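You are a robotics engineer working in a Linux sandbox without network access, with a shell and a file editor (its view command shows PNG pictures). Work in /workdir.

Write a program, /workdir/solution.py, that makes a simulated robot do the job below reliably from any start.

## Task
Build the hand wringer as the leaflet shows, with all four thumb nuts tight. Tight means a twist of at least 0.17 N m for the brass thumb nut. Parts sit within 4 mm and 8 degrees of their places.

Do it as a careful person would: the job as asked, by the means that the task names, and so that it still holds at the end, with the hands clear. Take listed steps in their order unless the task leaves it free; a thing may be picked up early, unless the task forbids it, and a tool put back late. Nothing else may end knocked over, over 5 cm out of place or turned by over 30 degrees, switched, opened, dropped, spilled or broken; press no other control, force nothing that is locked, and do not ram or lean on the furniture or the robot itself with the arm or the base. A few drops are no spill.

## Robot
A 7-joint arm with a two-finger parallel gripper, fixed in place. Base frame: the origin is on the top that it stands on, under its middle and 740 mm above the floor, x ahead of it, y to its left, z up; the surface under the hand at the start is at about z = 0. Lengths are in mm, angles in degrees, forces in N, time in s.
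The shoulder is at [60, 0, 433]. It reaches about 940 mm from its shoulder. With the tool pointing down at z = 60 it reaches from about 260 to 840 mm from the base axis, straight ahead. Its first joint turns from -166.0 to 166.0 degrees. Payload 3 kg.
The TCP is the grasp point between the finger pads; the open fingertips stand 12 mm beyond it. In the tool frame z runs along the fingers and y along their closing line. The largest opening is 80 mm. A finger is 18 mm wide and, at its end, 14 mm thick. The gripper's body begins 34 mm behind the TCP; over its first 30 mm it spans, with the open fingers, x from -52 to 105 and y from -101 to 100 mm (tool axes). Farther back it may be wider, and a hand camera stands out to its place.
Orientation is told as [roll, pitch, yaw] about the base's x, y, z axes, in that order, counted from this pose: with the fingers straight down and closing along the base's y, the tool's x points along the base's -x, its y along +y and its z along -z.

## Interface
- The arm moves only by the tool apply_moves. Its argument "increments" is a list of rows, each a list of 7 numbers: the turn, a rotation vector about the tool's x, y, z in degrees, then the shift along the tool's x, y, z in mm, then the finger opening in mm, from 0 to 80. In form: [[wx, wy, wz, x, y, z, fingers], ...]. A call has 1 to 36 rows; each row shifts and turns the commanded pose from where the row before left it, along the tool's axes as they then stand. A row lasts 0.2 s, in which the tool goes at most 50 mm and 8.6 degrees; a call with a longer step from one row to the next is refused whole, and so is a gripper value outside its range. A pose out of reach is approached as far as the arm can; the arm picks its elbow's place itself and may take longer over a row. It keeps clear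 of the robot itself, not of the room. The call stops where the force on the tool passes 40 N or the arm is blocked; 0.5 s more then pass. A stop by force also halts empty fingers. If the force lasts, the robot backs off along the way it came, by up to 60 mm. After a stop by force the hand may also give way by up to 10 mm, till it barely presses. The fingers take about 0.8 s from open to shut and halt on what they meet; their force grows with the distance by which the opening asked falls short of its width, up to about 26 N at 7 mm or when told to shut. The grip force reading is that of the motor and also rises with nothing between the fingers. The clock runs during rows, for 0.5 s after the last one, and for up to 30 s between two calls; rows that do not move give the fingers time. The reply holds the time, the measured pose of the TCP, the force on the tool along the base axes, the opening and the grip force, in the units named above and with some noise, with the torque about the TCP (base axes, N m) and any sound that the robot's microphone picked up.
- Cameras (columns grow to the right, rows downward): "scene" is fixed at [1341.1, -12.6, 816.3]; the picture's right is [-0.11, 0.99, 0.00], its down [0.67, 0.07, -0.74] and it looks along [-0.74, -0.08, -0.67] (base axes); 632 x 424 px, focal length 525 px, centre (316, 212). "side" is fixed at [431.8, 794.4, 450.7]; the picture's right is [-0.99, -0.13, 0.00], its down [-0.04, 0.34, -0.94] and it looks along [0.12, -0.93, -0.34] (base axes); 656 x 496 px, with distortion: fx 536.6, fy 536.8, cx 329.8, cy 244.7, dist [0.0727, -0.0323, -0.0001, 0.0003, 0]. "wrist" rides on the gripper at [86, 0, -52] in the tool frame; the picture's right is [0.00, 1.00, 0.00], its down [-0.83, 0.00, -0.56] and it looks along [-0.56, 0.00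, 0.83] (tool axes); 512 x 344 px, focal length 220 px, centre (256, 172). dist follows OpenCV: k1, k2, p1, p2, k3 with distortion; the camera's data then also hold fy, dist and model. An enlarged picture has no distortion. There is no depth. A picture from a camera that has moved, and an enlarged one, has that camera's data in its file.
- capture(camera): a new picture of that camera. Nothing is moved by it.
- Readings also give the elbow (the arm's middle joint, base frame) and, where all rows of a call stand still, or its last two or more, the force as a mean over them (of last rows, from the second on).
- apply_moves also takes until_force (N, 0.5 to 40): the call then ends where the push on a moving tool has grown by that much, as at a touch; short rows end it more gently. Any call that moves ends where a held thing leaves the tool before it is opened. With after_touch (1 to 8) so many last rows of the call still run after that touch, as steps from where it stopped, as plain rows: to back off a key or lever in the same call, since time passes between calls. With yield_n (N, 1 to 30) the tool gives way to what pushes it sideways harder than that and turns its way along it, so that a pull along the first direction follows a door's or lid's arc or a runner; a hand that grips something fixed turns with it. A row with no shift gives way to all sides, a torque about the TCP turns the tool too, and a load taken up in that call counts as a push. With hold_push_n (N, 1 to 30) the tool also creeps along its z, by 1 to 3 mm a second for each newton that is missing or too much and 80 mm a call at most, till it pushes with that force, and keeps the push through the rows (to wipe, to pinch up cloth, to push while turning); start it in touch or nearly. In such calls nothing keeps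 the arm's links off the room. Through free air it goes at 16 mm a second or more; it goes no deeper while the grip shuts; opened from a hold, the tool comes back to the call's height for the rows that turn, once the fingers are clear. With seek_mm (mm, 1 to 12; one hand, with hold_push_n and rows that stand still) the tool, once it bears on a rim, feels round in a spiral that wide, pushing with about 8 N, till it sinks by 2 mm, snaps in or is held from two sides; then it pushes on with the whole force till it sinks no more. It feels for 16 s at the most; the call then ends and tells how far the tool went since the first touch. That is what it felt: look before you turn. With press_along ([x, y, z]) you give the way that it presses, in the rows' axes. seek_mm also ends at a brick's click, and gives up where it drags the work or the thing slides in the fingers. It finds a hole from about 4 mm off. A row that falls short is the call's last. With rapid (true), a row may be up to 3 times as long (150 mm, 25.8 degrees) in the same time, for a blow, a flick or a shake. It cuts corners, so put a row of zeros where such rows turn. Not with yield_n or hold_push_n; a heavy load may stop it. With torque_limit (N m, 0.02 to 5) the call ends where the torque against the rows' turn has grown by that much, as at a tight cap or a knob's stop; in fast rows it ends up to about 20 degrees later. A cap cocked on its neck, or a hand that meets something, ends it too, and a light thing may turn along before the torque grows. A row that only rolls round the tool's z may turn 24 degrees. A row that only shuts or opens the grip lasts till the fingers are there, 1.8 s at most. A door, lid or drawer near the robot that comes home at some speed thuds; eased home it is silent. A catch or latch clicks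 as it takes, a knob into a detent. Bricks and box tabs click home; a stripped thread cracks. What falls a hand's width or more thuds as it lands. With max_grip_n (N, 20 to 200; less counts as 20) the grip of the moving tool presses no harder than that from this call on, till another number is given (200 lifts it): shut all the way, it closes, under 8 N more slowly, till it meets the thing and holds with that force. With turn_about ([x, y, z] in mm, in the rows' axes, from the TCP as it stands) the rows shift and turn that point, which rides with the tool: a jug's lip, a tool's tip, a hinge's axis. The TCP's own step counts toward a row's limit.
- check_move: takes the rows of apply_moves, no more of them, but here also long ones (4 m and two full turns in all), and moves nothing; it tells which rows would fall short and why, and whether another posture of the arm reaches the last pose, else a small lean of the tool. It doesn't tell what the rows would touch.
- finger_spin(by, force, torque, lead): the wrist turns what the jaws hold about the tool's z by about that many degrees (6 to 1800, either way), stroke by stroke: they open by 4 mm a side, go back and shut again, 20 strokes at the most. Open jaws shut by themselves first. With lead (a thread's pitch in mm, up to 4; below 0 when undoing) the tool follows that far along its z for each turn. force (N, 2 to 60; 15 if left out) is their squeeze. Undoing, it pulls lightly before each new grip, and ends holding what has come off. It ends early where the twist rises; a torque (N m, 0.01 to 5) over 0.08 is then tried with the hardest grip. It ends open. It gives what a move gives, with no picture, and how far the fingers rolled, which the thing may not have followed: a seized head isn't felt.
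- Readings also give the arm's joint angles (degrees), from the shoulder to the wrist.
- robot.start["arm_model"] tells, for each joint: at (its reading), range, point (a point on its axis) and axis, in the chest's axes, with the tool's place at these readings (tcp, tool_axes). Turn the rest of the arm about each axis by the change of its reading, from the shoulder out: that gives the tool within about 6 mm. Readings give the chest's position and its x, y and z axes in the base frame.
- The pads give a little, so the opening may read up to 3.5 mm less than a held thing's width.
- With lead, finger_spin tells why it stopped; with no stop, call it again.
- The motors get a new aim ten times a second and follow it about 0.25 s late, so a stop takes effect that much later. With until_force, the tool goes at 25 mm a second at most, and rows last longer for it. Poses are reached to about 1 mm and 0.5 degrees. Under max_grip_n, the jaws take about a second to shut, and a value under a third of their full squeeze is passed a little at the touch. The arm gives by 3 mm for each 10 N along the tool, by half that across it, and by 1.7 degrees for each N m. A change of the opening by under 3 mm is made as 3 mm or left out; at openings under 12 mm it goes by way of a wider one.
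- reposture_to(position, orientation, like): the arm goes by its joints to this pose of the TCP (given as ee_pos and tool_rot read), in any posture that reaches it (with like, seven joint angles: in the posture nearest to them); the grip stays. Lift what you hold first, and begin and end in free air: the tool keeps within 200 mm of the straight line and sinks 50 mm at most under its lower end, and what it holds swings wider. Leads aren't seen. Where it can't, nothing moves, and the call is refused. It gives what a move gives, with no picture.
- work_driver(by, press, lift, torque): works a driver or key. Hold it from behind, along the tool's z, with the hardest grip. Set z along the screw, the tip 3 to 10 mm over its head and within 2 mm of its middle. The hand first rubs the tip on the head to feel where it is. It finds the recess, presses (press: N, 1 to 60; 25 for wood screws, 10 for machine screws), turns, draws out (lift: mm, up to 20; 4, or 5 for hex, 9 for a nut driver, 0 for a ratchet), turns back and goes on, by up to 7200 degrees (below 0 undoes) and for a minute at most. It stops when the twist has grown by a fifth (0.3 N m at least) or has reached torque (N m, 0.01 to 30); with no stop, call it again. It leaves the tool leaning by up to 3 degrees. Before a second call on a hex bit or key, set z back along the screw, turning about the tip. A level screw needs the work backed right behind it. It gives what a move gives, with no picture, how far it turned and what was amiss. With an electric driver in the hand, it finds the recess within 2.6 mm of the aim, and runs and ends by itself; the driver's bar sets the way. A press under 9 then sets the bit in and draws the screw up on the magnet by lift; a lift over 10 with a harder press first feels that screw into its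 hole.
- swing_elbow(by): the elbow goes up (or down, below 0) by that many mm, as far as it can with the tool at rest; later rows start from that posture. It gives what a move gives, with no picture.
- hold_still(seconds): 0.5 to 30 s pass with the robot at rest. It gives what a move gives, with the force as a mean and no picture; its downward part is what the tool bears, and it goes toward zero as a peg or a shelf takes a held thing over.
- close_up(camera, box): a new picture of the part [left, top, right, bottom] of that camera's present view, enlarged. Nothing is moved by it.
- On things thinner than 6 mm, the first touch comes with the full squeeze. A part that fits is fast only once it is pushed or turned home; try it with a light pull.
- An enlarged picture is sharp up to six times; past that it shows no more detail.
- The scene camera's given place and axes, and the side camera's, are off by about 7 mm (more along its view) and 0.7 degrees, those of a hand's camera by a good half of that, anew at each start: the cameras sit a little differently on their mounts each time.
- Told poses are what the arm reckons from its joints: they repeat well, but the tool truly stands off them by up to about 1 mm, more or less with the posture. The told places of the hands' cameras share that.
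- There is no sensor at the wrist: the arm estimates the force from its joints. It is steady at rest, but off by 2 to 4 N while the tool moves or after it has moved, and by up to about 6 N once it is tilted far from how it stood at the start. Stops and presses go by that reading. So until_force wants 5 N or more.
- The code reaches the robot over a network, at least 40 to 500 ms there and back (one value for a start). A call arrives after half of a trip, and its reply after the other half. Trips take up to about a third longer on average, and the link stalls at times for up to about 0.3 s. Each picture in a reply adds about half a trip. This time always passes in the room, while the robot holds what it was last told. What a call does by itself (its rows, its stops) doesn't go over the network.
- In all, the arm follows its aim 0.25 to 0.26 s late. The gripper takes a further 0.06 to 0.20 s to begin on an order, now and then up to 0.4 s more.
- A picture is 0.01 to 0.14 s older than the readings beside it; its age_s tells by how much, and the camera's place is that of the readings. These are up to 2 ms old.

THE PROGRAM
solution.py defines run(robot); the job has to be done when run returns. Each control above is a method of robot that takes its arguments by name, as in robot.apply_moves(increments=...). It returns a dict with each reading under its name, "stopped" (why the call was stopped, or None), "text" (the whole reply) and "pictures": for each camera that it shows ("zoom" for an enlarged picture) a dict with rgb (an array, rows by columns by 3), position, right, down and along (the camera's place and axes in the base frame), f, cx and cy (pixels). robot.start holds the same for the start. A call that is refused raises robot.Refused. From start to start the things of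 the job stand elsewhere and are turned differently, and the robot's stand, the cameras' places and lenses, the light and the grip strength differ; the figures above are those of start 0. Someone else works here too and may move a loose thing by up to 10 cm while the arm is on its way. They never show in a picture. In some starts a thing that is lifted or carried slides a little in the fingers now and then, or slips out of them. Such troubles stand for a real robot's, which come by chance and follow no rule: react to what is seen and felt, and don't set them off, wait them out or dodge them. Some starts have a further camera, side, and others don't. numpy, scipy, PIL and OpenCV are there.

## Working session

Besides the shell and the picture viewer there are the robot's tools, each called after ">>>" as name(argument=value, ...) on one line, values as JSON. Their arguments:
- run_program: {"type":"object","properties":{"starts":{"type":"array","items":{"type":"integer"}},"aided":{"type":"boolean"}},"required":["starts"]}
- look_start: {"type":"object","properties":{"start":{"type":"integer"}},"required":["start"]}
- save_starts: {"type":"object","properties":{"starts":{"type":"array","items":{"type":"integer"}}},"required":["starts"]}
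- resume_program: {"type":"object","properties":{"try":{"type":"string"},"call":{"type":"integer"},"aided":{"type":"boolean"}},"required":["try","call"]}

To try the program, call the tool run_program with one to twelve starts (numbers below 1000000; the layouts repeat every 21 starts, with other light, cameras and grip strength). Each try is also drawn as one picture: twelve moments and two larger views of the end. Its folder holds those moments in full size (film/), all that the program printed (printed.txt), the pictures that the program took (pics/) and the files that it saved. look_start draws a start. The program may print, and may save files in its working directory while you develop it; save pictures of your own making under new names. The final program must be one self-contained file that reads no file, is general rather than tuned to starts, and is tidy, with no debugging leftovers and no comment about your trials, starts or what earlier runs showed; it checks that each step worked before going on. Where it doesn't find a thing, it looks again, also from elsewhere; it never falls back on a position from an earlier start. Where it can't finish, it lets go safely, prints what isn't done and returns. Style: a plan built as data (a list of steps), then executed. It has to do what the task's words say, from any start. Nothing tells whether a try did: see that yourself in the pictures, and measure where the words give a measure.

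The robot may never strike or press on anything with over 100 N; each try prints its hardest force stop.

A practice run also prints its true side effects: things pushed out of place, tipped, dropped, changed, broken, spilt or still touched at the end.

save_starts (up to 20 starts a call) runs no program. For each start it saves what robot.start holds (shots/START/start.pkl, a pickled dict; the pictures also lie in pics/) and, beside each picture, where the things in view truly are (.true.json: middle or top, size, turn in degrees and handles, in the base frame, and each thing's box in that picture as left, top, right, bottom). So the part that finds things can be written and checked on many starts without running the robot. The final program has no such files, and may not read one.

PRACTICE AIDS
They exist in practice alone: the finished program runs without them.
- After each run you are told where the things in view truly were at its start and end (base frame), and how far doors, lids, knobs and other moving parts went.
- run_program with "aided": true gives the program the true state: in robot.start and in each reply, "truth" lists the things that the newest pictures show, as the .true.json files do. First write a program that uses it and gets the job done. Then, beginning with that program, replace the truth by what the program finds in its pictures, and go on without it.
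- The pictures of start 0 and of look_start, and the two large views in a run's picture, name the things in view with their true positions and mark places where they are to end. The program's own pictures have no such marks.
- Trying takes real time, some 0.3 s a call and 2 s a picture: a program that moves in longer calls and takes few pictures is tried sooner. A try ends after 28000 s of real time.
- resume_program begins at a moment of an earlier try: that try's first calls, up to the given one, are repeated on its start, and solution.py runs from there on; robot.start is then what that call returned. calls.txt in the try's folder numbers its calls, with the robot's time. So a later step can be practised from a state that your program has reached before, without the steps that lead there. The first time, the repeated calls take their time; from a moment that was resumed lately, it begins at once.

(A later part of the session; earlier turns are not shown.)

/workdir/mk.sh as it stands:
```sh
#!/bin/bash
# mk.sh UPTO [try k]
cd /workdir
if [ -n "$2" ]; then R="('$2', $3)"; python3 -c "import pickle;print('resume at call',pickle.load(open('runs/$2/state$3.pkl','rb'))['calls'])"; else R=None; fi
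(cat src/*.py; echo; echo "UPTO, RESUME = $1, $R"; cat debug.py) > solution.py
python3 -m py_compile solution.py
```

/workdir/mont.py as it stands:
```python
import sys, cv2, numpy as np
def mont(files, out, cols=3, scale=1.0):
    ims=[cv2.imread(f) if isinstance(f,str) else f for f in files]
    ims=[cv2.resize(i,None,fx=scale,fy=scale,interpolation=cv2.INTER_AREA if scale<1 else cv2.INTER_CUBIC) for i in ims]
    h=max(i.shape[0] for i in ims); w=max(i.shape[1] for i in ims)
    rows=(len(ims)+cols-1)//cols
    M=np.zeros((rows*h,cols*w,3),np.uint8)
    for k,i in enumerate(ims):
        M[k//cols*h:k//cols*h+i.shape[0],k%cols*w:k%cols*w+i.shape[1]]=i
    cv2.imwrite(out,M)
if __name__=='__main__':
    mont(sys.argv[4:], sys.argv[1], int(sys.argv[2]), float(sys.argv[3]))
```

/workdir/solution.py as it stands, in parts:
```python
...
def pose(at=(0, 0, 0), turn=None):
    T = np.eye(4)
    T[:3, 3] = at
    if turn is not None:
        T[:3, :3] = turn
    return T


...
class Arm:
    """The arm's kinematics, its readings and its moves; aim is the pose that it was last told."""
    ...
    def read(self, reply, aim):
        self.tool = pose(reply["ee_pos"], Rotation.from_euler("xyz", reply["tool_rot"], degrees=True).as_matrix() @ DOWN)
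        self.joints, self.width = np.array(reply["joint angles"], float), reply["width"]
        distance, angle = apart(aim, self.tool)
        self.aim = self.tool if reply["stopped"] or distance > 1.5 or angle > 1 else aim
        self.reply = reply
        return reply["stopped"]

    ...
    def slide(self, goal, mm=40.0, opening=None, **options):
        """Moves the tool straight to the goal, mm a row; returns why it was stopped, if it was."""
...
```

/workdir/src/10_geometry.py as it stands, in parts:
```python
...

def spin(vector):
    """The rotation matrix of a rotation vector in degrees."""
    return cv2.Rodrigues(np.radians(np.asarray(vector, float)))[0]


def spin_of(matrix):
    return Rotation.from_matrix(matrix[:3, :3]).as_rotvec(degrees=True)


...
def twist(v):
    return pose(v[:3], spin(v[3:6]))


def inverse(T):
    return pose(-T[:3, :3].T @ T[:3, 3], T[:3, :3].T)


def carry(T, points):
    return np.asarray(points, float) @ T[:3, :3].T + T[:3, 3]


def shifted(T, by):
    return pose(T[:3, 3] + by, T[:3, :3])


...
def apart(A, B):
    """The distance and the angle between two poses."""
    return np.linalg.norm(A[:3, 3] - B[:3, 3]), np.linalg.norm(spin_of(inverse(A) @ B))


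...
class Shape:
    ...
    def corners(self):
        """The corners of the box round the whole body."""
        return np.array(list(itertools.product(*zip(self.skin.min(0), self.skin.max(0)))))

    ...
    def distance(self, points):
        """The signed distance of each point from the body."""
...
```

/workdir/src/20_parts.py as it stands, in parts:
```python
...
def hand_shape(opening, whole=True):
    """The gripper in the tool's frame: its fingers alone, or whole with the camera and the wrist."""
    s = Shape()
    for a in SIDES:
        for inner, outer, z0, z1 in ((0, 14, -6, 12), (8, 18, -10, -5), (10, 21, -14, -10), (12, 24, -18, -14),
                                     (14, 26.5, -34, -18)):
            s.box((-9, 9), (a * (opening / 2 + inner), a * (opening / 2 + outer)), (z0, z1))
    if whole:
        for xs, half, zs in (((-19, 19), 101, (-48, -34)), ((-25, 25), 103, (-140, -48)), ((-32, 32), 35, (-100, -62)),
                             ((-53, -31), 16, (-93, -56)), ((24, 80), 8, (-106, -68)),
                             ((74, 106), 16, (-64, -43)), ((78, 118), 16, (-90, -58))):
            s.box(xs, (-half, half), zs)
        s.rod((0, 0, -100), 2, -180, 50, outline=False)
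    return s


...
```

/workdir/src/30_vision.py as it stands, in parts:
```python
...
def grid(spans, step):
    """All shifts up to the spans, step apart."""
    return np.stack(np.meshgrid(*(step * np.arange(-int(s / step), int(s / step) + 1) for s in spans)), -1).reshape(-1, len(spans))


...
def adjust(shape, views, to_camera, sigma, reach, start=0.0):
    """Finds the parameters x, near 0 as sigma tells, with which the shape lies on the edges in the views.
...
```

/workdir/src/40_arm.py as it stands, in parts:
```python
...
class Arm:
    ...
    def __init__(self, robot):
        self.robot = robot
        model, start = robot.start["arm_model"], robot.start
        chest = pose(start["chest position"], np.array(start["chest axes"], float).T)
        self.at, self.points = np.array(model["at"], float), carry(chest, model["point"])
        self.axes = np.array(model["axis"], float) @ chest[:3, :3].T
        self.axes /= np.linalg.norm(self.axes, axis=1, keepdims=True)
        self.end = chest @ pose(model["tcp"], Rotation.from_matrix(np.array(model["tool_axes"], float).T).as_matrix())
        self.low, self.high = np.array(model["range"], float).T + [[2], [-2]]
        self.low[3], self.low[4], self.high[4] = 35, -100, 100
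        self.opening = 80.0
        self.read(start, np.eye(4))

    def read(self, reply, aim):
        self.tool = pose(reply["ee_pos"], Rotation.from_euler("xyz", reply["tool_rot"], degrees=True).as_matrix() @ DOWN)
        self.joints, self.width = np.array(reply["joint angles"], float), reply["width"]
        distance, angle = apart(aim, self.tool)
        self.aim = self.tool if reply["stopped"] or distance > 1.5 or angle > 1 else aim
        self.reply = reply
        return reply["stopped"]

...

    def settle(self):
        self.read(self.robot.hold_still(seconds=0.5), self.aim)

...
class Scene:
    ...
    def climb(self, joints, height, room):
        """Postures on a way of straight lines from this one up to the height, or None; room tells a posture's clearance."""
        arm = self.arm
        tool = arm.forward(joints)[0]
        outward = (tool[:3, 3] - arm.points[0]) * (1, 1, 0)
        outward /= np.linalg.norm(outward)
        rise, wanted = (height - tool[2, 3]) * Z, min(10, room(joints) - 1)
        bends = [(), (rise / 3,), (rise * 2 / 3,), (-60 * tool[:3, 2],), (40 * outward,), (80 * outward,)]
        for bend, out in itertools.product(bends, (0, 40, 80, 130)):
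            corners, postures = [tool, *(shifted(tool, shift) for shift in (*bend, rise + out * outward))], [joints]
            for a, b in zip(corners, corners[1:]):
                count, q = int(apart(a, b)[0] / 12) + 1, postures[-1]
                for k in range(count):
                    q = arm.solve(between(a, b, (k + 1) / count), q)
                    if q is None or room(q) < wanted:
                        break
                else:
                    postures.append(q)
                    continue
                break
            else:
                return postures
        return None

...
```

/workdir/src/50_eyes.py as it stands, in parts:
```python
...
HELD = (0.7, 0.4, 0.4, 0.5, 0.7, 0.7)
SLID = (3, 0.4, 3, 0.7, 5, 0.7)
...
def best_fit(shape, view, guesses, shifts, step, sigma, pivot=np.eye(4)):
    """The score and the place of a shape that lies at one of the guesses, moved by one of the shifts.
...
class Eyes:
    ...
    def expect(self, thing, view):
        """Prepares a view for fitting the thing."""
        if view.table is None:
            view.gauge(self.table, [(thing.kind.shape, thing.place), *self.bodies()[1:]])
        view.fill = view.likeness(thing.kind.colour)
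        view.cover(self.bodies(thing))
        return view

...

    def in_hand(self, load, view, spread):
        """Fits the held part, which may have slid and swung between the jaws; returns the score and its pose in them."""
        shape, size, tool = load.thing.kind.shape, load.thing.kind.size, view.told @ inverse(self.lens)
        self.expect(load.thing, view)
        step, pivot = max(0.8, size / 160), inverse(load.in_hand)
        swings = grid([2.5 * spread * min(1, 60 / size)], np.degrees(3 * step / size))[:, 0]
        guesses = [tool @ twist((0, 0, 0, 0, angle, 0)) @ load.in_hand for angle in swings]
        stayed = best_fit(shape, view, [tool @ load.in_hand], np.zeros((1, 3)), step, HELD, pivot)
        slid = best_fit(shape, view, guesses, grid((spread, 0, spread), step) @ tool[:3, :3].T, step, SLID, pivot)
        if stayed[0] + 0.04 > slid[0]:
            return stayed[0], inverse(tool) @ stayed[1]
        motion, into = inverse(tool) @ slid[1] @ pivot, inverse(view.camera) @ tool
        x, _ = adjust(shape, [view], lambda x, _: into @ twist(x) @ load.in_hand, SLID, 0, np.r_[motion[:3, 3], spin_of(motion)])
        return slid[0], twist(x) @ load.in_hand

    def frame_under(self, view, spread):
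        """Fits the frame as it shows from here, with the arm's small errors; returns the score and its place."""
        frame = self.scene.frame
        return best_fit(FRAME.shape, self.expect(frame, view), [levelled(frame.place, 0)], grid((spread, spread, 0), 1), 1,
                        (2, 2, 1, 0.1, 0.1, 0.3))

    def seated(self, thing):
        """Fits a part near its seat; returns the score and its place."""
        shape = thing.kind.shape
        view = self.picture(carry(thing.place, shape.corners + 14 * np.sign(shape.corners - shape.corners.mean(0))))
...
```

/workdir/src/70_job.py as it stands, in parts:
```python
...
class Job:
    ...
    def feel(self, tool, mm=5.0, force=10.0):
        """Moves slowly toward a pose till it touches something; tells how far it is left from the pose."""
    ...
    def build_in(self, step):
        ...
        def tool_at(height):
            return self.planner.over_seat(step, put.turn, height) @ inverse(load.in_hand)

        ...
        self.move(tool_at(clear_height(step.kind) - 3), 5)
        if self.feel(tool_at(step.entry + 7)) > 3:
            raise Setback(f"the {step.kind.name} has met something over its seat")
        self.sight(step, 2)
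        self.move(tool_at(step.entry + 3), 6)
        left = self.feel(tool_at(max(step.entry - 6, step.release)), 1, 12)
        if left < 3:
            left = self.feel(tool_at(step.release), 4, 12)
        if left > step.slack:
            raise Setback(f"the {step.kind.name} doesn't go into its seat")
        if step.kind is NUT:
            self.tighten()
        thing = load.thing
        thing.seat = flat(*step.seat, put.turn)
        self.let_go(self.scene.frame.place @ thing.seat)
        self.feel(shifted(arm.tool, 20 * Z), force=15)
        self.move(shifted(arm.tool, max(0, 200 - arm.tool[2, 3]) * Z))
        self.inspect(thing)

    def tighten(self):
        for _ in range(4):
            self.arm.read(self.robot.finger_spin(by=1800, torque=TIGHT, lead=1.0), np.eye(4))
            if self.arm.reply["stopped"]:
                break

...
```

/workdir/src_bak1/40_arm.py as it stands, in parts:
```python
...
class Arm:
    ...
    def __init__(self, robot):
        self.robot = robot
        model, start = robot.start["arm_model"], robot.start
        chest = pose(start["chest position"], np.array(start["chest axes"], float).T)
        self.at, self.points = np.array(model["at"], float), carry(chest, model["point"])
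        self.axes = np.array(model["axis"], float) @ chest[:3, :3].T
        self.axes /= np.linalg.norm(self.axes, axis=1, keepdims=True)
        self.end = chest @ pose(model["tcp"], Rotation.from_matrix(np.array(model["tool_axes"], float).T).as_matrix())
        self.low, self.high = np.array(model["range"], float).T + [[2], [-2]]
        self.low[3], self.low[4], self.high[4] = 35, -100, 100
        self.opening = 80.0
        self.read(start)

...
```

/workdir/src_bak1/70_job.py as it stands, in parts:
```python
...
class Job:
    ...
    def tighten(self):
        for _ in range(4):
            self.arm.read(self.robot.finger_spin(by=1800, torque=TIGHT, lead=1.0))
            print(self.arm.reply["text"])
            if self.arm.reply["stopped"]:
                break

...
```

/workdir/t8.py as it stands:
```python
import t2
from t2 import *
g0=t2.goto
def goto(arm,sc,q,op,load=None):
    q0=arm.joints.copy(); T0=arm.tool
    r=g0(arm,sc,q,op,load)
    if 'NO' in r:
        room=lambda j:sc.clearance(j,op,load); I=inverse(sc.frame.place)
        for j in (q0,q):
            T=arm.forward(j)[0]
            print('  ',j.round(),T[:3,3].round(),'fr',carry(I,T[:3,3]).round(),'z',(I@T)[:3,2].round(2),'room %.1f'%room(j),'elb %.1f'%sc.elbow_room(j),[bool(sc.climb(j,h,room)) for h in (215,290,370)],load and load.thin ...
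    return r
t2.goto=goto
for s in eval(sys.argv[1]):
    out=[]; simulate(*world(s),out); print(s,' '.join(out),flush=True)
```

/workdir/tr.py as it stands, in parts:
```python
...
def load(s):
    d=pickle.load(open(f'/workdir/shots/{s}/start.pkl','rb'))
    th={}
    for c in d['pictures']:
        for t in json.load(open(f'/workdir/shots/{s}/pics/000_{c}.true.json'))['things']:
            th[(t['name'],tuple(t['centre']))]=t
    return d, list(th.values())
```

```bash
cd /workdir && export OMP_NUM_THREADS=1 OPENBLAS_NUM_THREADS=1 && sed -i 's/((-53, -31), 16, (-93, -56))/((-53, -18), 18, (-93, -42))/' src/20_parts.py && (python3 t8.py "range(0,10)" > v/a.txt & python3 t8.py "range(10,20)" > v/b.txt; wait); cat v/a.txt v/b.txt | cut -c1-330; ./mk.sh 12 020_start0 6
```

```text
0 dr54/00/11 <lower block [ 177. -205.]>[ 165. -195.]/00/00 <lower block [ 165. -195.]>[ 180. -195.]/00/00 <lower block [ 180. -195.]>[ 165. -195.]/00/00 <lower block [ 165. -195.]>[ 180. -195.]/00/00 <lower block [ 180. -195.]>[ 165. -195.]/00/00 LOWER BLOCK![545.  48.] <lower block [ 233. -199.]>[ 240. -180.]/00/00 <lower bloc
1 dr12/10/11 <lower block [ 159. -212.]>[ 165. -195.]/00/00 <lower block [ 165. -195.]>[ 150. -195.]/00/00 <lower block [ 150. -195.]>[ 135. -195.]/00/00 <lower block [ 135. -195.]>[ 120. -195.]/00/00 <lower block [ 120. -195.]>[ 135. -195.]/00/00 LOWER BLOCK![396. 406.] <lower block [ 218. -171.]>[ 210. -180.]/00/00 <lower bloc
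2 <drip tray [ 384. -158.]>[ -70. -198.]/00/20 dr23/00/11 <lower block [ 105. -235.]>[ 120. -225.]/00/00 <lower block [ 120. -225.]>[ 120. -240.]/00/00 <lower block [ 120. -240.]>[ 120. -225.]/00/00 <lower block [ 120. -225.]>[ 120. -240.]/00/00 <lower block [ 120. -240.]>[ 120. -225.]/00/00 LOWER BLOCK![329. 376.] <lower block 
3 <drip tray [381. -91.]>[ -71. -226.]/00/20 dr12/00/11 <lower block [ 174. -158.]>[ 165. -150.]/01/00 <lower block [ 165. -150.]>[ 150. -150.]/00/00 <lower block [ 150. -150.]>[ 135. -150.]/00/10 <lower block [ 135. -150.]>[ 135. -135.]/01/10 <lower block [ 135. -135.]>[ 120. -135.]/00/00 LOWER BLOCK![362. 307.] <lower block [ 
4 <drip tray [ 440. -105.]>[ -72. -218.]/00/20 dr25/00/11 <lower block [ 218. -246.]>[ 210. -225.]/00/00 <lower block [ 210. -225.]>[ 210. -240.]/00/00 <lower block [ 210. -240.]>[ 225. -240.]/00/00 <lower block [ 225. -240.]>[ 240. -240.]/00/00 <lower block [ 240. -240.]>[ 225. -240.]/00/00 LOWER BLOCK![466.  58.] <lower block 
5 <drip tray [428.  70.]>[ -38. -227.]/00/10 dr25/00/11 <lower block [ 205. -192.]>[ 180. -195.]/00/00 <lower block [ 180. -195.]>[ 180. -180.]/00/00 <lower block [ 180. -180.]>[ 180. -195.]/00/00 <lower block [ 180. -195.]>[ 180. -180.]/00/00 <lower block [ 180. -180.]>[ 180. -195.]/00/00 LOWER BLOCK![600.   6.] <lower block [ 
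6 <drip tray [338.  32.]>[ -89. -197.]/01/21 dr12/00/11 <lower block [ 129. -119.]>[ 135. -135.]/01/00 <lower block [ 135. -135.]>[ 120. -135.]/00/00 <lower block [ 120. -135.]>[ 120. -150.]/00/00 <lower block [ 120. -150.]>[ 120. -165.]/00/00 <lower block [ 120. -165.]>[ 120. -180.]/00/00 LOWER BLOCK![394.  93.] <lower block [ 
7 dr63/00/11 <lower block [ 177. -263.]>[ 165. -255.]/00/00 <lower block [ 165. -255.]>[ 180. -255.]/00/00 <lower block [ 180. -255.]>[ 195. -255.]/00/00 <lower block [ 195. -255.]>[ 180. -255.]/00/00 <lower block [ 180. -255.]>[ 195. -255.]/00/00 LOWER BLOCK![511.  54.] <lower block [ 238. -309.]>[ 225. -285.]/00/00 <lower bloc
8 dr33/00/11 <lower block [ 232. -190.]>[ 240. -180.]/00/00 <lower block [ 240. -180.]>[ 255. -180.]/00/00 <lower block [ 255. -180.]>[ 270. -180.]/00/00 <lower block [ 270. -180.]>[ 270. -165.]/00/00 <lower block [ 270. -165.]>[ 255. -165.]/00/00 LOWER BLOCK![498.  32.] <lower block [ 322. -187.]>[ 300. -180.]/00/00 <lower bloc
9 dr40/00/11 <lower block [ 188. -154.]>[ 180. -165.]/00/00 <lower block [ 180. -165.]>[ 180. -150.]/00/00 <lower block [ 180. -150.]>[ 180. -135.]/00/00 <lower block [ 180. -135.]>[ 180. -150.]/00/00 <lower block [ 180. -150.]>[ 180. -135.]/00/00 LOWER BLOCK![527.   8.] <lower block [ 286. -138.]>[ 300. -150.]/01/00 <lower bloc
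10 <drip tray [ 399. -212.]>[ -37. -215.]/00/20 dr12/00/11 <lower block [ 144. -252.]>[ 135. -240.]/00/00 <lower block [ 135. -240.]>[ 120. -240.]/00/00 <lower block [ 120. -240.]>[ 135. -240.]/00/00 <lower block [ 135. -240.]>[ 120. -240.]/00/00 <lower block [ 120. -240.]>[ 135. -240.]/00/00 LOWER BLOCK![354. 370.] <lower block
11 dr15/00/11 <lower block [ 206. -140.]>[ 195. -150.]/01/01 <lower block [ 195. -150.]>[ 195. -135.]/00/00 <lower block [ 195. -135.]>[ 210. -135.]/00/00 <lower block [ 210. -135.]>[ 210. -150.]/00/00 <lower block [ 210. -150.]>[ 210. -135.]/00/00 LOWER BLOCK![459.  -0.] <lower block [207. -79.]>[195. -90.]/01/00 <lower block [
12 dr19/00/11 <lower block [ 189. -138.]>[ 180. -150.]/01/00 <lower block [ 180. -150.]>[ 180. -135.]/00/00 <lower block [ 180. -135.]>[ 195. -135.]/00/01 <lower block [ 195. -135.]>[ 195. -150.]/10/00 <lower block [ 195. -150.]>[ 195. -135.]/00/00 LOWER BLOCK![438.   0.] <lower block [ 244. -208.]>[ 225. -210.]/00/00 <lower blo
13 dr62/00/11 <lower block [ 259. -205.]>[ 270. -195.]/00/00 <lower block [ 270. -195.]>[ 255. -195.]/00/00 <lower block [ 255. -195.]>[ 255. -210.]/00/00 <lower block [ 255. -210.]>[ 255. -195.]/00/00 <lower block [ 255. -195.]>[ 255. -210.]/00/00 LOWER BLOCK![565.  62.] <lower block [ 225. -141.]>[ 240. -135.]/00/00 <lower blo
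14 dr15/00/11 <lower block [ 203. -159.]>[ 195. -150.]/01/00 <lower block [ 195. -150.]>[ 195. -135.]/00/01 <lower block [ 195. -135.]>[ 195. -150.]/10/00 <lower block [ 195. -150.]>[ 195. -135.]/00/00 <lower block [ 195. -135.]>[ 195. -150.]/00/00 LOWER BLOCK![379. 374.] <lower block [ 278. -157.]>[ 270. -165.]/00/00 <lower blo
15 <drip tray [414.  66.]>[ -35. -184.]/00/10 dr22/00/10 <lower block [ 254. -218.]>[ 240. -210.]/00/00 <lower block [ 240. -210.]>[ 225. -210.]/00/00 <lower block [ 225. -210.]>[ 225. -195.]/00/00 <lower block [ 225. -195.]>[ 225. -210.]/00/00 <lower block [ 225. -210.]>[ 225. -195.]/00/00 LOWER BLOCK![581. -93.] <lower block [
16 dr23/00/11 <lower block [ 232. -191.]>[ 240. -180.]/00/00 <lower block [ 240. -180.]>[ 240. -195.]/00/00 <lower block [ 240. -195.]>[ 240. -180.]/00/00 <lower block [ 240. -180.]>[ 240. -195.]/00/00 <lower block [ 240. -195.]>[ 240. -180.]/00/00 LOWER BLOCK![448. -36.] <lower block [ 297. -190.]>[ 315. -195.]/00/00 <lower blo
17 <drip tray [473. -58.]>[   2. -222.]/00/20 dr18/00/10 <lower block [ 207. -127.]>[ 195. -135.]/01/01 <lower block [ 195. -135.]>[ 195. -120.]/01/00 <lower block [ 195. -120.]>[ 195. -135.]/00/00 <lower block [ 195. -135.]>[ 195. -120.]/00/00 <lower block [ 195. -120.]>[ 195. -135.]/00/00 LOWER BLOCK![453. -29.] <lower block [
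18 <drip tray [467. -48.]>[ -33. -203.]/00/21 dr25/10/10 <lower block [ 227. -162.]>[ 210. -165.]/00/00 <lower block [ 210. -165.]>[ 225. -165.]/00/00 <lower block [ 225. -165.]>[ 210. -165.]/00/00 <lower block [ 210. -165.]>[ 225. -165.]/00/00 <lower block [ 225. -165.]>[ 210. -165.]/00/00 LOWER BLOCK![479.  16.] <lower block [
19 <drip tray [461.   9.]>[  43. -206.]/00/01 dr18/00/10 <lower block [209. -32.]>[225. -30.]/01/11 <lower block [225. -30.]>[225. -45.]/11/11 <lower block [225. -45.]>[225. -30.]/11/11 <lower block [225. -30.]>[225. -45.]/11/11 <lower block [225. -45.]>[225. -30.]/11/11 LOWER BLOCK![355. 284.] <lower block [ 329. -136.]>[ 330. 
resume at call 270
```

```bash
cd /workdir && export OMP_NUM_THREADS=1 OPENBLAS_NUM_THREADS=1 && sed -i 's/((-53, -18), 18, (-93, -42))/((-53, -31), 17, (-93, -42))/' src/20_parts.py && (python3 t8.py "range(0,10)" > v/a.txt & python3 t8.py "range(10,20)" > v/b.txt; wait); cat v/a.txt v/b.txt | sed 's#/[0-9][0-9]##g' | cut -c1-300; ./mk.sh 12 020_start0 6
```

```text
0 dr54 lo10 lo8 [haul 80 c25] cr7 [haul -50 c20] to1 up36 <upper block [  74. -110.]>[  60. -120.] up18 ru4 ru5 yo22 yo11 th9 <thumb nut [296.  46.]>[255.  -0.] th23 - - fe20 fe28
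1 dr12 lo10 lo10 [haul 30 c0] cr42 to8 up17 up10 ru4 ru5 yo7 yo69 th7 <thumb nut [295.  43.]>[255.  15.] th20 - - fe14 fe69
2 <drip tray [ 384. -158.]>[ -70. -198.] dr23 lo10 lo23 cr2 to2 up11 up24 ru4 ru18 yo17 yo37 <thumb nut [196.  69.]>[195. -60.] th19 <thumb nut [277. -80.]>[ 270. -120.] th36 - - fe14 fe73
3 <drip tray [381. -91.]>[ -71. -226.] dr12 lo10 lo18 <thumb nut [174.   3.]>[120. 120.] cr7 to2 up12 <upper block [173. -85.]>[ 180. -105.] up21 ru4 ru22 yo37 yo46 th21 <thumb nut [193. 120.]>[105. 120.] th20 - - fe16 fe45
4 <drip tray [ 440. -105.]>[ -72. -218.] dr25 lo10 <lower block [ 362. -130.]>[ 315. -165.] lo29 [haul 15 c20] cr25 to17 up11 up11 ru13 ru25 yo12 yo33 th28 th48 - - fe16 fe13
5 <drip tray [428.  70.]>[ -38. -227.] dr25 lo10 lo20 <feed board [ -56. -165.]>[  -0. -150.] [haul 60 c14] cr38 [haul -30 c0] to2 up11 up19 ru4 ru4 yo17 yo5 th3 <thumb nut [279. 136.]>[225. 105.] th24 - - fe16 fe13
6 <drip tray [338.  32.]>[ -89. -197.] dr12 lo12 lo29 <yoke [222.   5.]>[210. 105.] [haul 70 c0] cr6 [haul -40 c0] to3 up11 <upper block [ 239. -183.]>[ 180. -180.] up39 ru31 <rubber buffer [ 334. -113.]>[ 180. -180.] ru21 yo8 yo95 th1 th57 - - fe16 fe43
7 dr63 lo10 lo11 [haul 90 c54] cr33 [haul -70 c25] to14 up11 up22 ru4 ru4 yo2 yo8 th5 <thumb nut [340. -87.]>[ 300. -120.] th19 - - fe15 fe58
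8 dr33 lo10 lo9 <upper block [186.  -0.]>[225. -45.] <feed board [ -78. -134.]>[ -15. -135.] [haul 55 c76] cr43 [haul -55 c76] to18 up11 up14 ru4 ru8 yo7 yo8 th0 th13 - - fe13 fe13
9 dr40 lo10 lo34 <upper block [177. -48.]>[180. -75.] [haul 95 c29] cr5 [haul -65 c15] to3 up11 up19 ru4 ru4 yo7 yo9 th13 th43 - - fe41 fe80
10 <drip tray [ 399. -212.]>[ -37. -215.] dr12 lo10 lo11 cr26 to26 up13 up15 ru4 ru4 yo7 yo67 th46 <thumb nut [333. -74.]>[ 285. -135.] th20 - - fe15 fe13
11 dr15 lo10 lo8 [haul 15 c0] cr38 to4 up11 up11 ru6 ru35 yo18 yo33 th28 <thumb nut [274. 132.]>[225.   0.] th19 - - fe15 fe13
12 dr19 lo10 lo19 <thumb nut [199.  37.]>[195. -60.] [haul 30 c0] cr48 to3 up20 up44 ru4 ru22 yo18 yo34 th5 <thumb nut [205. 125.]>[120. 120.] th24 - - fe16 fe18
13 dr62 lo10 lo7 CRANK ROLLER![ 810. -424.] to73 up11 up40 ru4 ru4 yo5 yo65 th21 th24 - - fe14 fe13
14 dr15 lo10 lo7 [haul 30 c25] cr40 to27 up11 up11 ru4 ru4 yo4 yo11 th11 <thumb nut [339.  73.]>[315.  15.] th22 - - fe14 fe28
15 <drip tray [414.  66.]>[ -35. -184.] dr22 lo10 <feed board [ -28. -122.]>[ 180. -195.] <lower block [  95. -120.]>[  75. -120.] lo20 [haul 45 c14] cr53 [haul -15 c0] to19 up11 up12 ru4 ru14 yo5 yo21 th4 th19 - - fe13 fe13
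16 dr23 lo10 lo9 [haul 60 c53] cr45 [haul -50 c39] to8 up31 up11 ru4 ru24 yo3 yo21 th3 th3 - - fe15 fe59
17 <drip tray [473. -58.]>[   2. -222.] dr18 lo10 lo31 [haul 20 c20] cr7 to23 up23 <upper block [176. -63.]>[180. -90.] up10 ru4 ru6 yo18 yo33 th0 <thumb nut [348.  91.]>[225.   0.] th22 - - fe30 fe13
18 <drip tray [467. -48.]>[ -33. -203.] dr25 lo10 lo9 [haul 25 c45] cr41 [haul -30 c45] to3 up12 <upper block [273.  20.]>[270. -75.] up20 ru6 ru11 yo7 yo42 th16 <thumb nut [375.  54.]>[255. -15.] th21 - - fe16 fe43
19 <drip tray [461.   9.]>[  43. -206.] dr18 lo10 lo7 [haul 30 c0] cr45 to4 up11 up10 ru4 ru4 yo3 yo17 th9 <thumb nut [349. 100.]>[330.  45.] th20 - - fe14 fe13
resume at call 270
```

>>> resume_program(try="020_start0", call=270, aided=true)

```text
start 0: the program ran to its end; ended at 542 s after 64 calls; force stops 0; side effects: wr buffer1 is still touched; picture: runs/022_start0/film.png
truly, at the start (base frame, mm): wringer frame middle [528.0, -207.0, 75.0], turned 136.0 degrees; drip tray middle [248.0, 60.0, 7.0], turned -115.0 degrees; crank roller middle [790.0, -441.0, 40.0], turned -113.0 degrees; top roller middle [735.0, -387.0, 40.0], turned -113.0 degrees; lower block middle [543.0, 64.0, 7.0], turned 124.0 degrees; upper block middle [551.0, -76.0, 11.0], turned 141.0 degrees; rubber buffer middle [460.0, 1.0, 8.0], turned 165.0 degrees; cheek yoke middle [404.0, -39.0, 5.0], turned -140.0 degrees; feed board middle [765.0, -137.0, 5.0], turned 134.0 degrees; lower block middle [498.0, 98.0, 7.0], turned 161.0 degrees; upper block middle [423.0, 21.0, 11.0], turned 136.0 degrees; rubber buffer middle [457.0, 137.0, 8.0], turned 136.0 degrees; cheek yoke middle [362.0, -58.0, 5.0], turned -129.0 degrees; feed board middle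 [702.0, -166.0, 5.0], turned 137.0 degrees; brass thumb nut middle [345.0, -117.0, 7.0], turned 149.0 degrees; brass thumb nut middle [283.0, -34.0, 7.0], turned 125.0 degrees
truly, at the end (base frame, mm): wringer frame middle [528.0, -207.0, 75.0], turned 136.0 degrees; drip tray middle [528.0, -207.0, 17.0], turned 136.0 degrees; crank roller middle [507.0, -187.0, 46.0], turned 136.0 degrees; top roller middle [528.0, -207.0, 82.0], turned 136.0 degrees; lower block middle [608.0, -286.0, 27.0], turned 136.0 degrees; upper block middle [448.0, -129.0, 105.0], turned -44.0 degrees; rubber buffer middle [460.0, 1.0, 8.0], turned 165.0 degrees; cheek yoke middle [404.0, -39.0, 5.0], turned -140.0 degrees; feed board middle [765.0, -137.0, 5.0], turned 134.0 degrees; upper block middle [608.0, -287.0, 104.0], turned 135.0 degrees; rubber buffer middle [607.0, -289.0, 123.0], turned 167.0 degrees; cheek yoke middle [362.0, -58.0, 5.0], turned -129.0 degrees; feed board middle [702.0, -166.0, 5.0], turned 137.0 degrees; brass thumb nut middle [345.0, -117.0, 7.0], turned 149.0 degrees; brass thumb nut middle [283.0, -34.0, 7.0], turned 125.0 degrees; brass thumb nut middle [509.0, -27.0, 7.0], turned 173.0 degrees
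14, in do
    return _do(self, step)
  File "solution.py", line 1740, in do
    self.build_in(step)
    ~~~~~~~~~~~~~^^^^^^
  File "solution.py", line 1715, in build_in
    raise Setback(f"the {step.kind.name} doesn't go into its seat")
<run_path>.Setback: the rubber buffer doesn't go into its seat

calls 334 real 105
```

```bash
cd /workdir && grep -v "^ " runs/022_start0/trace.txt | cut -c1-170 | tail -24; python3 mont.py v/m.png 3 0.8 $(ls runs/022_start0/fits/* | tail -7 | sed -n '1,2p;4,5p;7p') ; grep -n "fit\|STEP" runs/022_start0/trace.txt | cut -c1-150 | head -12
```

```text
[316]    apply_moves 12  t517 [458.7 137.6  80.8] [ 0.1 -0.2 15. ] F [0.9 0.4 0. ] w 31.0   
[318] fit 9 rubber buffer pic 5 score 0.86 at [459.04 138.03  -0.64] yaw 0.0 d [ 0.7   0.21 -0.64] [ 0.05 -0.13  0.  ] 0.1s
[319]    apply_moves 3  t520 [458.8 137.7  54.8] [ 0.1 -0.2 15. ] F [ 0.4 -1.6  0.5] w 31.0   
[320]    apply_moves 8 10.0 t522 [458.8 138.1  15.2] [ 0.1 -0.2 15. ] F [1.3 0.1 0.3] w 31.0   
[321]    apply_moves 1  t523 [458.8 138.1  15.2] [ 0.1 -0.2 15. ] F [1.4 0.1 0.2] w 17.1   
[322]    apply_moves 6 25 t525 [458.9 137.8  45.9] [ 0.1 -0.2 15. ] F [-0.2 -0.4  0. ] w 17.1   
[323]    reposture_to 0  t528 [ 610.5 -284.2  215.3] [-0.2  0.1 45.3] F [0.6 0.  0.2] w 17.1   
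[324]    apply_moves 3  t529 [ 610.6 -284.7  180.7] [-0.2  0.1 45.8] F [0.5 0.2 0. ] w 17.1   
[326] fit 10 rubber buffer pic 6 score 0.60 at [ 611.01 -285.18  164.4 ] yaw 30.7 d [-0.13 -0.03 -0.99] [-0.12  0.37  0.  ] 0.0s
[326] fit 11 rubber buffer pic 6 score 0.76 at [ 612.83 -283.23  162.89] yaw 30.7 d [ 2.43  0.73 -2.5 ] [-0.02 -0.39  0.  ] 0.1s
[326] fit 12 frame pic 6 score 0.86 at [ 530.22 -205.87    0.03] yaw 135.6 d [0.02 0.07 0.03] [-0.07 -0.06 -0.08] 0.4s
[327]    apply_moves 1  t532 [ 609.  -286.7  179.9] [ 0.   0.3 45.8] F [ 1.   0.2 -0.1] w 17.1   
[328]    apply_moves 6 10.0 t534 [ 608.8 -286.5  150. ] [ 0.2  0.4 45.8] F [ 2.2 -0.8  1. ] w 17.1   
[330] fit 13 rubber buffer pic 7 score 0.70 at [ 610.62 -284.73  132.15] yaw 30.7 d [ 0.45  0.18 -0.2 ] [ 0.05 -0.22  0.01] 0.0s
[330] fit 14 rubber buffer pic 7 score 0.70 at [ 611.04 -284.24  131.83] yaw 30.7 d [ 1.05  0.38 -0.52] [ 0.17 -0.6   0.01] 0.1s
[330] fit 15 frame pic 7 score 0.84 at [ 529.95 -205.59   -0.2 ] yaw 135.6 d [ 0.39 -0.01 -0.2 ] [-0.07 -0.05  0.05] 0.4s
[331]    apply_moves 1  t536 [ 608.9 -286.7  146. ] [ 0.2  0.4 45.8] F [ 0.9 -0.4  0.4] w 17.1   
[332]    apply_moves 10 12 t539 [ 608.5 -286.4  137.5] [ 0.2  0.4 45.8] F [ 1.2 -0.1 -0.1] w 17.1   
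[333]    apply_moves 3 12 t541 [ 609.  -286.5  131.3] [ 0.2  0.4 45.8] F [1.1 0.  2.2] w 17.1 stopped in row 3: the force on the tool changed by as much as was asked; the
[334]    apply_moves 2 12 t542 [ 608.9 -286.7  131. ] [-0.1  0.4 45.5] F [ 0.   2.5 13.1] w 17.1   
[334] SETBACK the rubber buffer doesn't go into its seat
[334] Traceback (most recent call last):
<run_path>.Setback: the rubber buffer doesn't go into its seat

1:[270] STEP 6 upper block at (112, 0)
5:[275] fit 0 upper block pic 0 score 0.75 at [552.76 -74.74   0.66] yaw -38.8 d [ 0.45 -0.35  0.66] [-0.02  0.01  0.18] 0.2s
19:[290] fit 1 upper block pic 1 score 0.82 at [571.66 -77.75  -0.46] yaw -89.2 d [-0.33  0.56 -0.46] [-0.14  0.01  0.17] 0.2s
27:[299] fit 2 upper block pic 2 score 0.80 at [ 451.88 -126.54  165.51] yaw 135.7 d [ 0.07 -1.65  0.08] [-0.16 -0.13 -0.16] 0.1s
28:[299] fit 3 upper block pic 2 score 0.80 at [ 452.16 -126.19  165.27] yaw 135.7 d [ 0.11 -2.09 -0.16] [-0.34 -0.2  -0.14] 0.2s
29:[299] fit 4 frame pic 2 score 0.81 at [ 530.55 -205.61   -0.44] yaw 135.7 d [-0.13 -0.46 -0.44] [-0.01 -0.02  0.06] 0.4s
32:[303] fit 5 upper block pic 3 score 0.77 at [ 450.76 -127.77  131.37] yaw 135.7 d [-0.   -0.23 -0.13] [-0.07  0.05  0.  ] 0.1s
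33:[303] fit 6 upper block pic 3 score 0.78 at [ 450.78 -127.73  131.35] yaw 135.7 d [ 0.01 -0.27 -0.15] [-0.    0.02  0.01] 0.3s
34:[303] fit 7 frame pic 3 score 0.83 at [ 530.29 -205.83   -0.66] yaw 135.6 d [ 0.03  0.35 -0.66] [-0.03  0.   -0.07] 0.2s
42:[312] fit 8 upper block pic 4 score 0.74 at [ 449.76 -128.64   95.95] yaw 135.6 d [-0.46  1.05  2.62] [-0.83  2.86 -0.01] 0.2s
43:[312] STEP 7 rubber buffer at (-112, 0)
48:[318] fit 9 rubber buffer pic 5 score 0.86 at [459.04 138.03  -0.64] yaw 0.0 d [ 0.7   0.21 -0.64] [ 0.05 -0.13  0.  ] 0.1s
```

View /workdir/v/m.png

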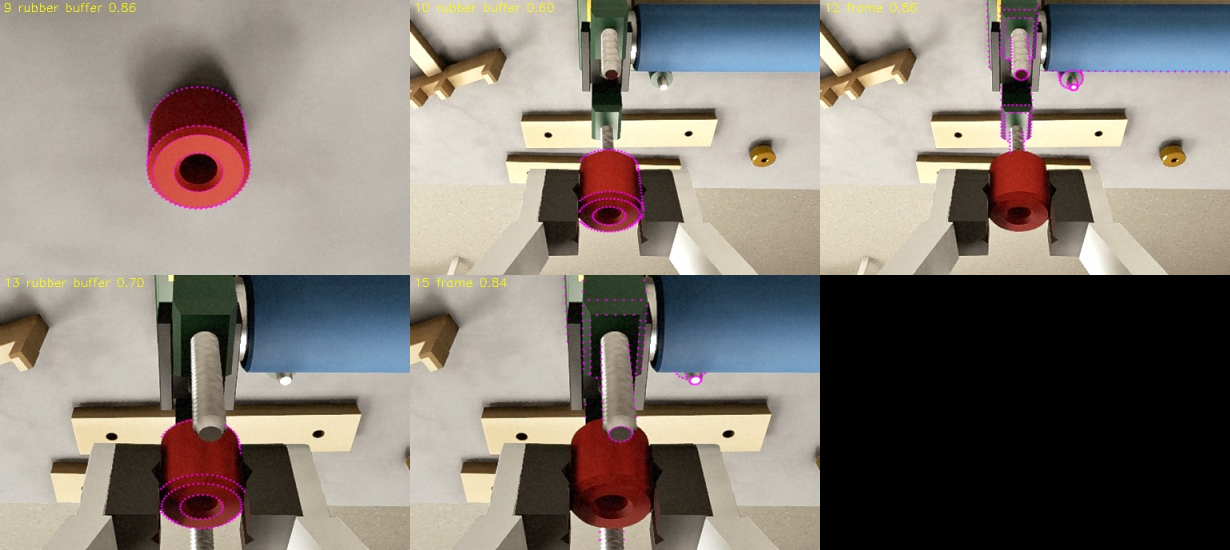

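```bash
cd /workdir && cat > tmp_run.py <<'EOF'

def run(robot):
    a=Arm.__new__(Arm); a.robot=robot; a.opening=0.0; a.read(robot.start,np.eye(4))
    a.slide(a.tool@pose((0,0,-3)),3); print(robot.hold_still(seconds=0.5)['text'][:330])
    r=robot.apply_moves(increments=[[0,0,0,0,0,0,0]]*5,hold_push_n=8,seek_mm=5)
    print(r['stopped']); print(r['text'][:900])
EOF
cat src/*.py tmp_run.py > solution.py
```

```text
(no output)
```

>>> resume_program(try="022_start0", call=334, aided=true)

```text
start 0: the program ran to its end; ended at 551 s after 3 calls; force stops 0; side effects: wr buffer1 is still touched; picture: runs/023_start0/film.png
truly, at the start (base frame, mm): wringer frame middle [528.0, -207.0, 75.0], turned 136.0 degrees; drip tray middle [248.0, 60.0, 7.0], turned -115.0 degrees; crank roller middle [790.0, -441.0, 40.0], turned -113.0 degrees; top roller middle [735.0, -387.0, 40.0], turned -113.0 degrees; lower block middle [543.0, 64.0, 7.0], turned 124.0 degrees; upper block middle [551.0, -76.0, 11.0], turned 141.0 degrees; rubber buffer middle [460.0, 1.0, 8.0], turned 165.0 degrees; cheek yoke middle [404.0, -39.0, 5.0], turned -140.0 degrees; feed board middle [765.0, -137.0, 5.0], turned 134.0 degrees; lower block middle [498.0, 98.0, 7.0], turned 161.0 degrees; upper block middle [423.0, 21.0, 11.0], turned 136.0 degrees; rubber buffer middle [457.0, 137.0, 8.0], turned 136.0 degrees; cheek yoke middle [362.0, -58.0, 5.0], turned -129.0 degrees; feed board middle [702.0, -166.0, 5.0], turned 137.0 degrees; brass thumb nut middle [345.0, -117.0, 7.0], turned 149.0 degrees; brass thumb nut middle [283.0, -34.0, 7.0], turned 125.0 degrees
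truly, at the end (base frame, mm): wringer frame middle [528.0, -207.0, 75.0], turned 136.0 degrees; drip tray middle [528.0, -207.0, 17.0], turned 135.0 degrees; crank roller middle [507.0, -187.0, 46.0], turned 136.0 degrees; top roller middle [528.0, -207.0, 82.0], turned 136.0 degrees; lower block middle [608.0, -286.0, 27.0], turned 136.0 degrees; upper block middle [448.0, -129.0, 105.0], turned -44.0 degrees; rubber buffer middle [460.0, 1.0, 8.0], turned 165.0 degrees; cheek yoke middle [404.0, -39.0, 5.0], turned -140.0 degrees; feed board middle [765.0, -137.0, 5.0], turned 134.0 degrees; upper block middle [608.0, -286.0, 105.0], turned 136.0 degrees; rubber buffer middle [608.0, -285.0, 115.0], turned 169.0 degrees; cheek yoke middle [362.0, -58.0, 5.0], turned -129.0 degrees; feed board middle [702.0, -166.0, 5.0], turned 137.0 degrees; brass thumb nut middle [345.0, -117.0, 7.0], turned 149.0 degrees; brass thumb nut middle [283.0, -34.0, 7.0], turned 125.0 degrees; brass thumb nut middle [509.0, -27.0, 7.0], turned 173.0 degrees
t: 543.6
ee_pos: [608.7, -286.4, 131.1]
tool_rot: [0.0, 0.5, 45.3]
wrist_force: [1.6, 0.6, 6.9]
mean force: [1.59, 0.57, 6.9]
wrist_torque: [-0.13, 0.28, -0.06]
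width: 17.1
gripper_force: 26.1
joint angles: [-27.3, 39.2, -0.2, 109.9, -0.7, 31.0, -72.1]
elbow: [293.8, -121.1, 626.1]
chest position: [0.1, 0.0, 433.1]
chest axes: [
stopped in row 5: it sank and bears again, or is held from two sides; the commanded pose is now the measured one
t: 550.9
ee_pos: [609.6, -283.0, 123.4]
tool_rot: [0.1, 0.8, 46.2]
wrist_force: [-0.1, 0.2, 1.8]
mean force: [1.87, 0.85, 7.48]
wrist_torque: [-0.01, 0.18, -0.08]
width: 17.8
gripper_force: 25.9
joint angles: [-27.1, 40.2, -0.1, 109.6, -1.3, 30.5, -72.3]
elbow: [297.9, -122.1, 621.0]
joints allow a turn about the tool's z of: [230.0, -170.0]
the tool went since the first touch: [1.0, 3.3, -7.9]
chest position: [0.1, 0.0, 433.1]
chest axes: [[1.0, 0.0, 0.0], [0.0, 1.0, 0.0], [0.0, 0.0, 1.0]]
stopped in row 5: it sank and bears again, or is held from two sides; the commanded pose is now the measured one
```

```bash
cd /workdir && python3 - <<'EOF'
p='src/50_eyes.py'; s=open(p).read()
old=s[s.index("    def in_hand(self"):s.index("    def frame_under")]
new='''    def in_hand(self, load, view, spread):
        """Fits the held part, which may have slid and swung between the jaws; returns the score and its pose in them.

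        A picture hardly tells how far off a small part is: unless it has clearly slid, it keeps its distance.
        """
        shape, size, tool = load.thing.kind.shape, load.thing.kind.size, view.told @ inverse(self.lens)
        self.expect(load.thing, view)
        step, pivot, into = max(0.8, size / 160), inverse(load.in_hand), inverse(view.camera) @ tool
        swings = grid([2.5 * spread * min(1, 60 / size)], np.degrees(3 * step / size))[:, 0]
        guesses = [tool @ twist((0, 0, 0, 0, angle, 0)) @ load.in_hand for angle in swings]
        stayed = best_fit(shape, view, [tool @ load.in_hand], np.zeros((1, 3)), step, HELD, pivot)
        slid = best_fit(shape, view, guesses, grid((spread, 0, spread), step) @ tool[:3, :3].T, step, SLID, pivot)
        score, motion = stayed[0], inverse(tool) @ stayed[1] @ pivot
        if slid[0] > stayed[0] + 0.04:
            score, motion = slid[0], inverse(tool) @ slid[1] @ pivot
            start = np.r_[motion[:3, 3], spin_of(motion)]
            motion = twist(adjust(shape, [view], lambda x, _: into @ twist(x) @ load.in_hand, SLID, 0, start)[0])
        middle = carry(load.in_hand, shape.corners.mean(0))
        shift, ray = carry(motion, middle) - middle, unit(carry(motion, middle) - inverse(into)[:3, 3])
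        if size < 100 and np.linalg.norm(np.cross(shift, ray)) < 1.3 and abs(shift @ ray) < 5.5:
            motion = shifted(motion, -0.9 * (shift @ ray) * ray)
        return score, motion @ load.in_hand

'''
s=s.replace(old,new); open(p,'w').write(s)
p='src/10_geometry.py'; s=open(p).read()
s=s.replace('''def spin(vector):''','''def unit(vector):
    return vector / np.linalg.norm(vector)


def spin(vector):'''); open(p,'w').write(s)
p='src/40_arm.py'; s=open(p).read()
s=s.replace('''        outward = (tool[:3, 3] - arm.points[0]) * (1, 1, 0)
        outward /= np.linalg.norm(outward)
''','''        outward = unit((tool[:3, 3] - arm.points[0]) * (1, 1, 0))
''')
s=s.replace('''    def read(self, reply, aim):''','''    def read(self, reply, aim=None):''')
s=s.replace('''        distance, angle = apart(aim, self.tool)
        self.aim = self.tool if reply["stopped"] or distance > 1.5 or angle > 1 else aim
''','''        self.aim = self.tool if aim is None or reply["stopped"] or apart(aim, self.tool)[0] > 10 else aim
''')
s=s.replace("self.read(start, np.eye(4))","self.read(start)")
s=s.replace('''    def settle(self):''','''    def seek(self):
        """Feels round for a hole below, pressing lightly, and sinks into it."""
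        self.read(self.robot.apply_moves(increments=[[0, 0, 0, 0, 0, 0, self.opening]] * 5, hold_push_n=8, seek_mm=5,
                                         press_along=(-self.tool[2, :3]).tolist()))

    def settle(self):''')
open(p,'w').write(s)
p='src/70_job.py'; s=open(p).read()
s=s.replace('''        if left > step.slack:
            raise''','''        if left > step.slack:
            arm.seek()
            left = self.feel(shifted(arm.tool, min(0, (tool_at(step.release) - arm.tool)[2, 3]) * Z), 4, 12)
        if left > step.slack:
            raise''')
s=s.replace("lead=1.0), np.eye(4))","lead=1.0))")
open(p,'w').write(s)
EOF
./mk.sh 12 022_start0 7
```

```text
resume at call 312
```

>>> resume_program(try="022_start0", call=312, aided=true)

```text
start 0: the program ran to its end; ended at 661 s after 101 calls; force stops 0; side effects: wr yoke0 is still touched; picture: runs/024_start0/film.png
truly, at the start (base frame, mm): wringer frame middle [528.0, -207.0, 75.0], turned 136.0 degrees; drip tray middle [248.0, 60.0, 7.0], turned -115.0 degrees; crank roller middle [790.0, -441.0, 40.0], turned -113.0 degrees; top roller middle [735.0, -387.0, 40.0], turned -113.0 degrees; lower block middle [543.0, 64.0, 7.0], turned 124.0 degrees; upper block middle [551.0, -76.0, 11.0], turned 141.0 degrees; rubber buffer middle [460.0, 1.0, 8.0], turned 165.0 degrees; cheek yoke middle [404.0, -39.0, 5.0], turned -140.0 degrees; feed board middle [765.0, -137.0, 5.0], turned 134.0 degrees; lower block middle [498.0, 98.0, 7.0], turned 161.0 degrees; upper block middle [423.0, 21.0, 11.0], turned 136.0 degrees; rubber buffer middle [457.0, 137.0, 8.0], turned 136.0 degrees; cheek yoke middle [362.0, -58.0, 5.0], turned -129.0 degrees; feed board middle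 [702.0, -166.0, 5.0], turned 137.0 degrees; brass thumb nut middle [345.0, -117.0, 7.0], turned 149.0 degrees; brass thumb nut middle [283.0, -34.0, 7.0], turned 125.0 degrees
truly, at the end (base frame, mm): wringer frame middle [528.0, -207.0, 75.0], turned 136.0 degrees; drip tray middle [528.0, -207.0, 17.0], turned 136.0 degrees; crank roller middle [507.0, -187.0, 46.0], turned 136.0 degrees; top roller middle [528.0, -207.0, 82.0], turned 136.0 degrees; lower block middle [608.0, -286.0, 27.0], turned 136.0 degrees; upper block middle [448.0, -129.0, 105.0], turned -44.0 degrees; rubber buffer middle [448.0, -129.0, 115.0], turned 166.0 degrees; cheek yoke middle [510.0, -237.0, 363.0], turned -24.0 degrees; feed board middle [765.0, -137.0, 5.0], turned 134.0 degrees; upper block middle [608.0, -286.0, 105.0], turned 136.0 degrees; rubber buffer middle [608.0, -287.0, 115.0], turned 168.0 degrees; cheek yoke middle [609.0, -286.0, 130.0], turned -44.0 degrees; feed board middle [702.0, -166.0, 5.0], turned 137.0 degrees; brass thumb nut middle [345.0, -117.0, 7.0], turned 149.0 degrees; brass thumb nut middle [283.0, -34.0, 7.0], turned 125.0 degrees; brass thumb nut middle [509.0, -27.0, 7.0], turned 173.0 degrees
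    self.build_in(step)
    ~~~~~~~~~~~~~^^^^^^
  File "solution.py", line 1724, in build_in
    self.sight(step, 2)
    ~~~~~~~~~~^^^^^^^^^
  File "solution.py", line 1703, in sight
    raise Setback("the frame is no longer where it stood")
<run_path>.Setback: the frame is no longer where it stood

calls 413 real 168
```

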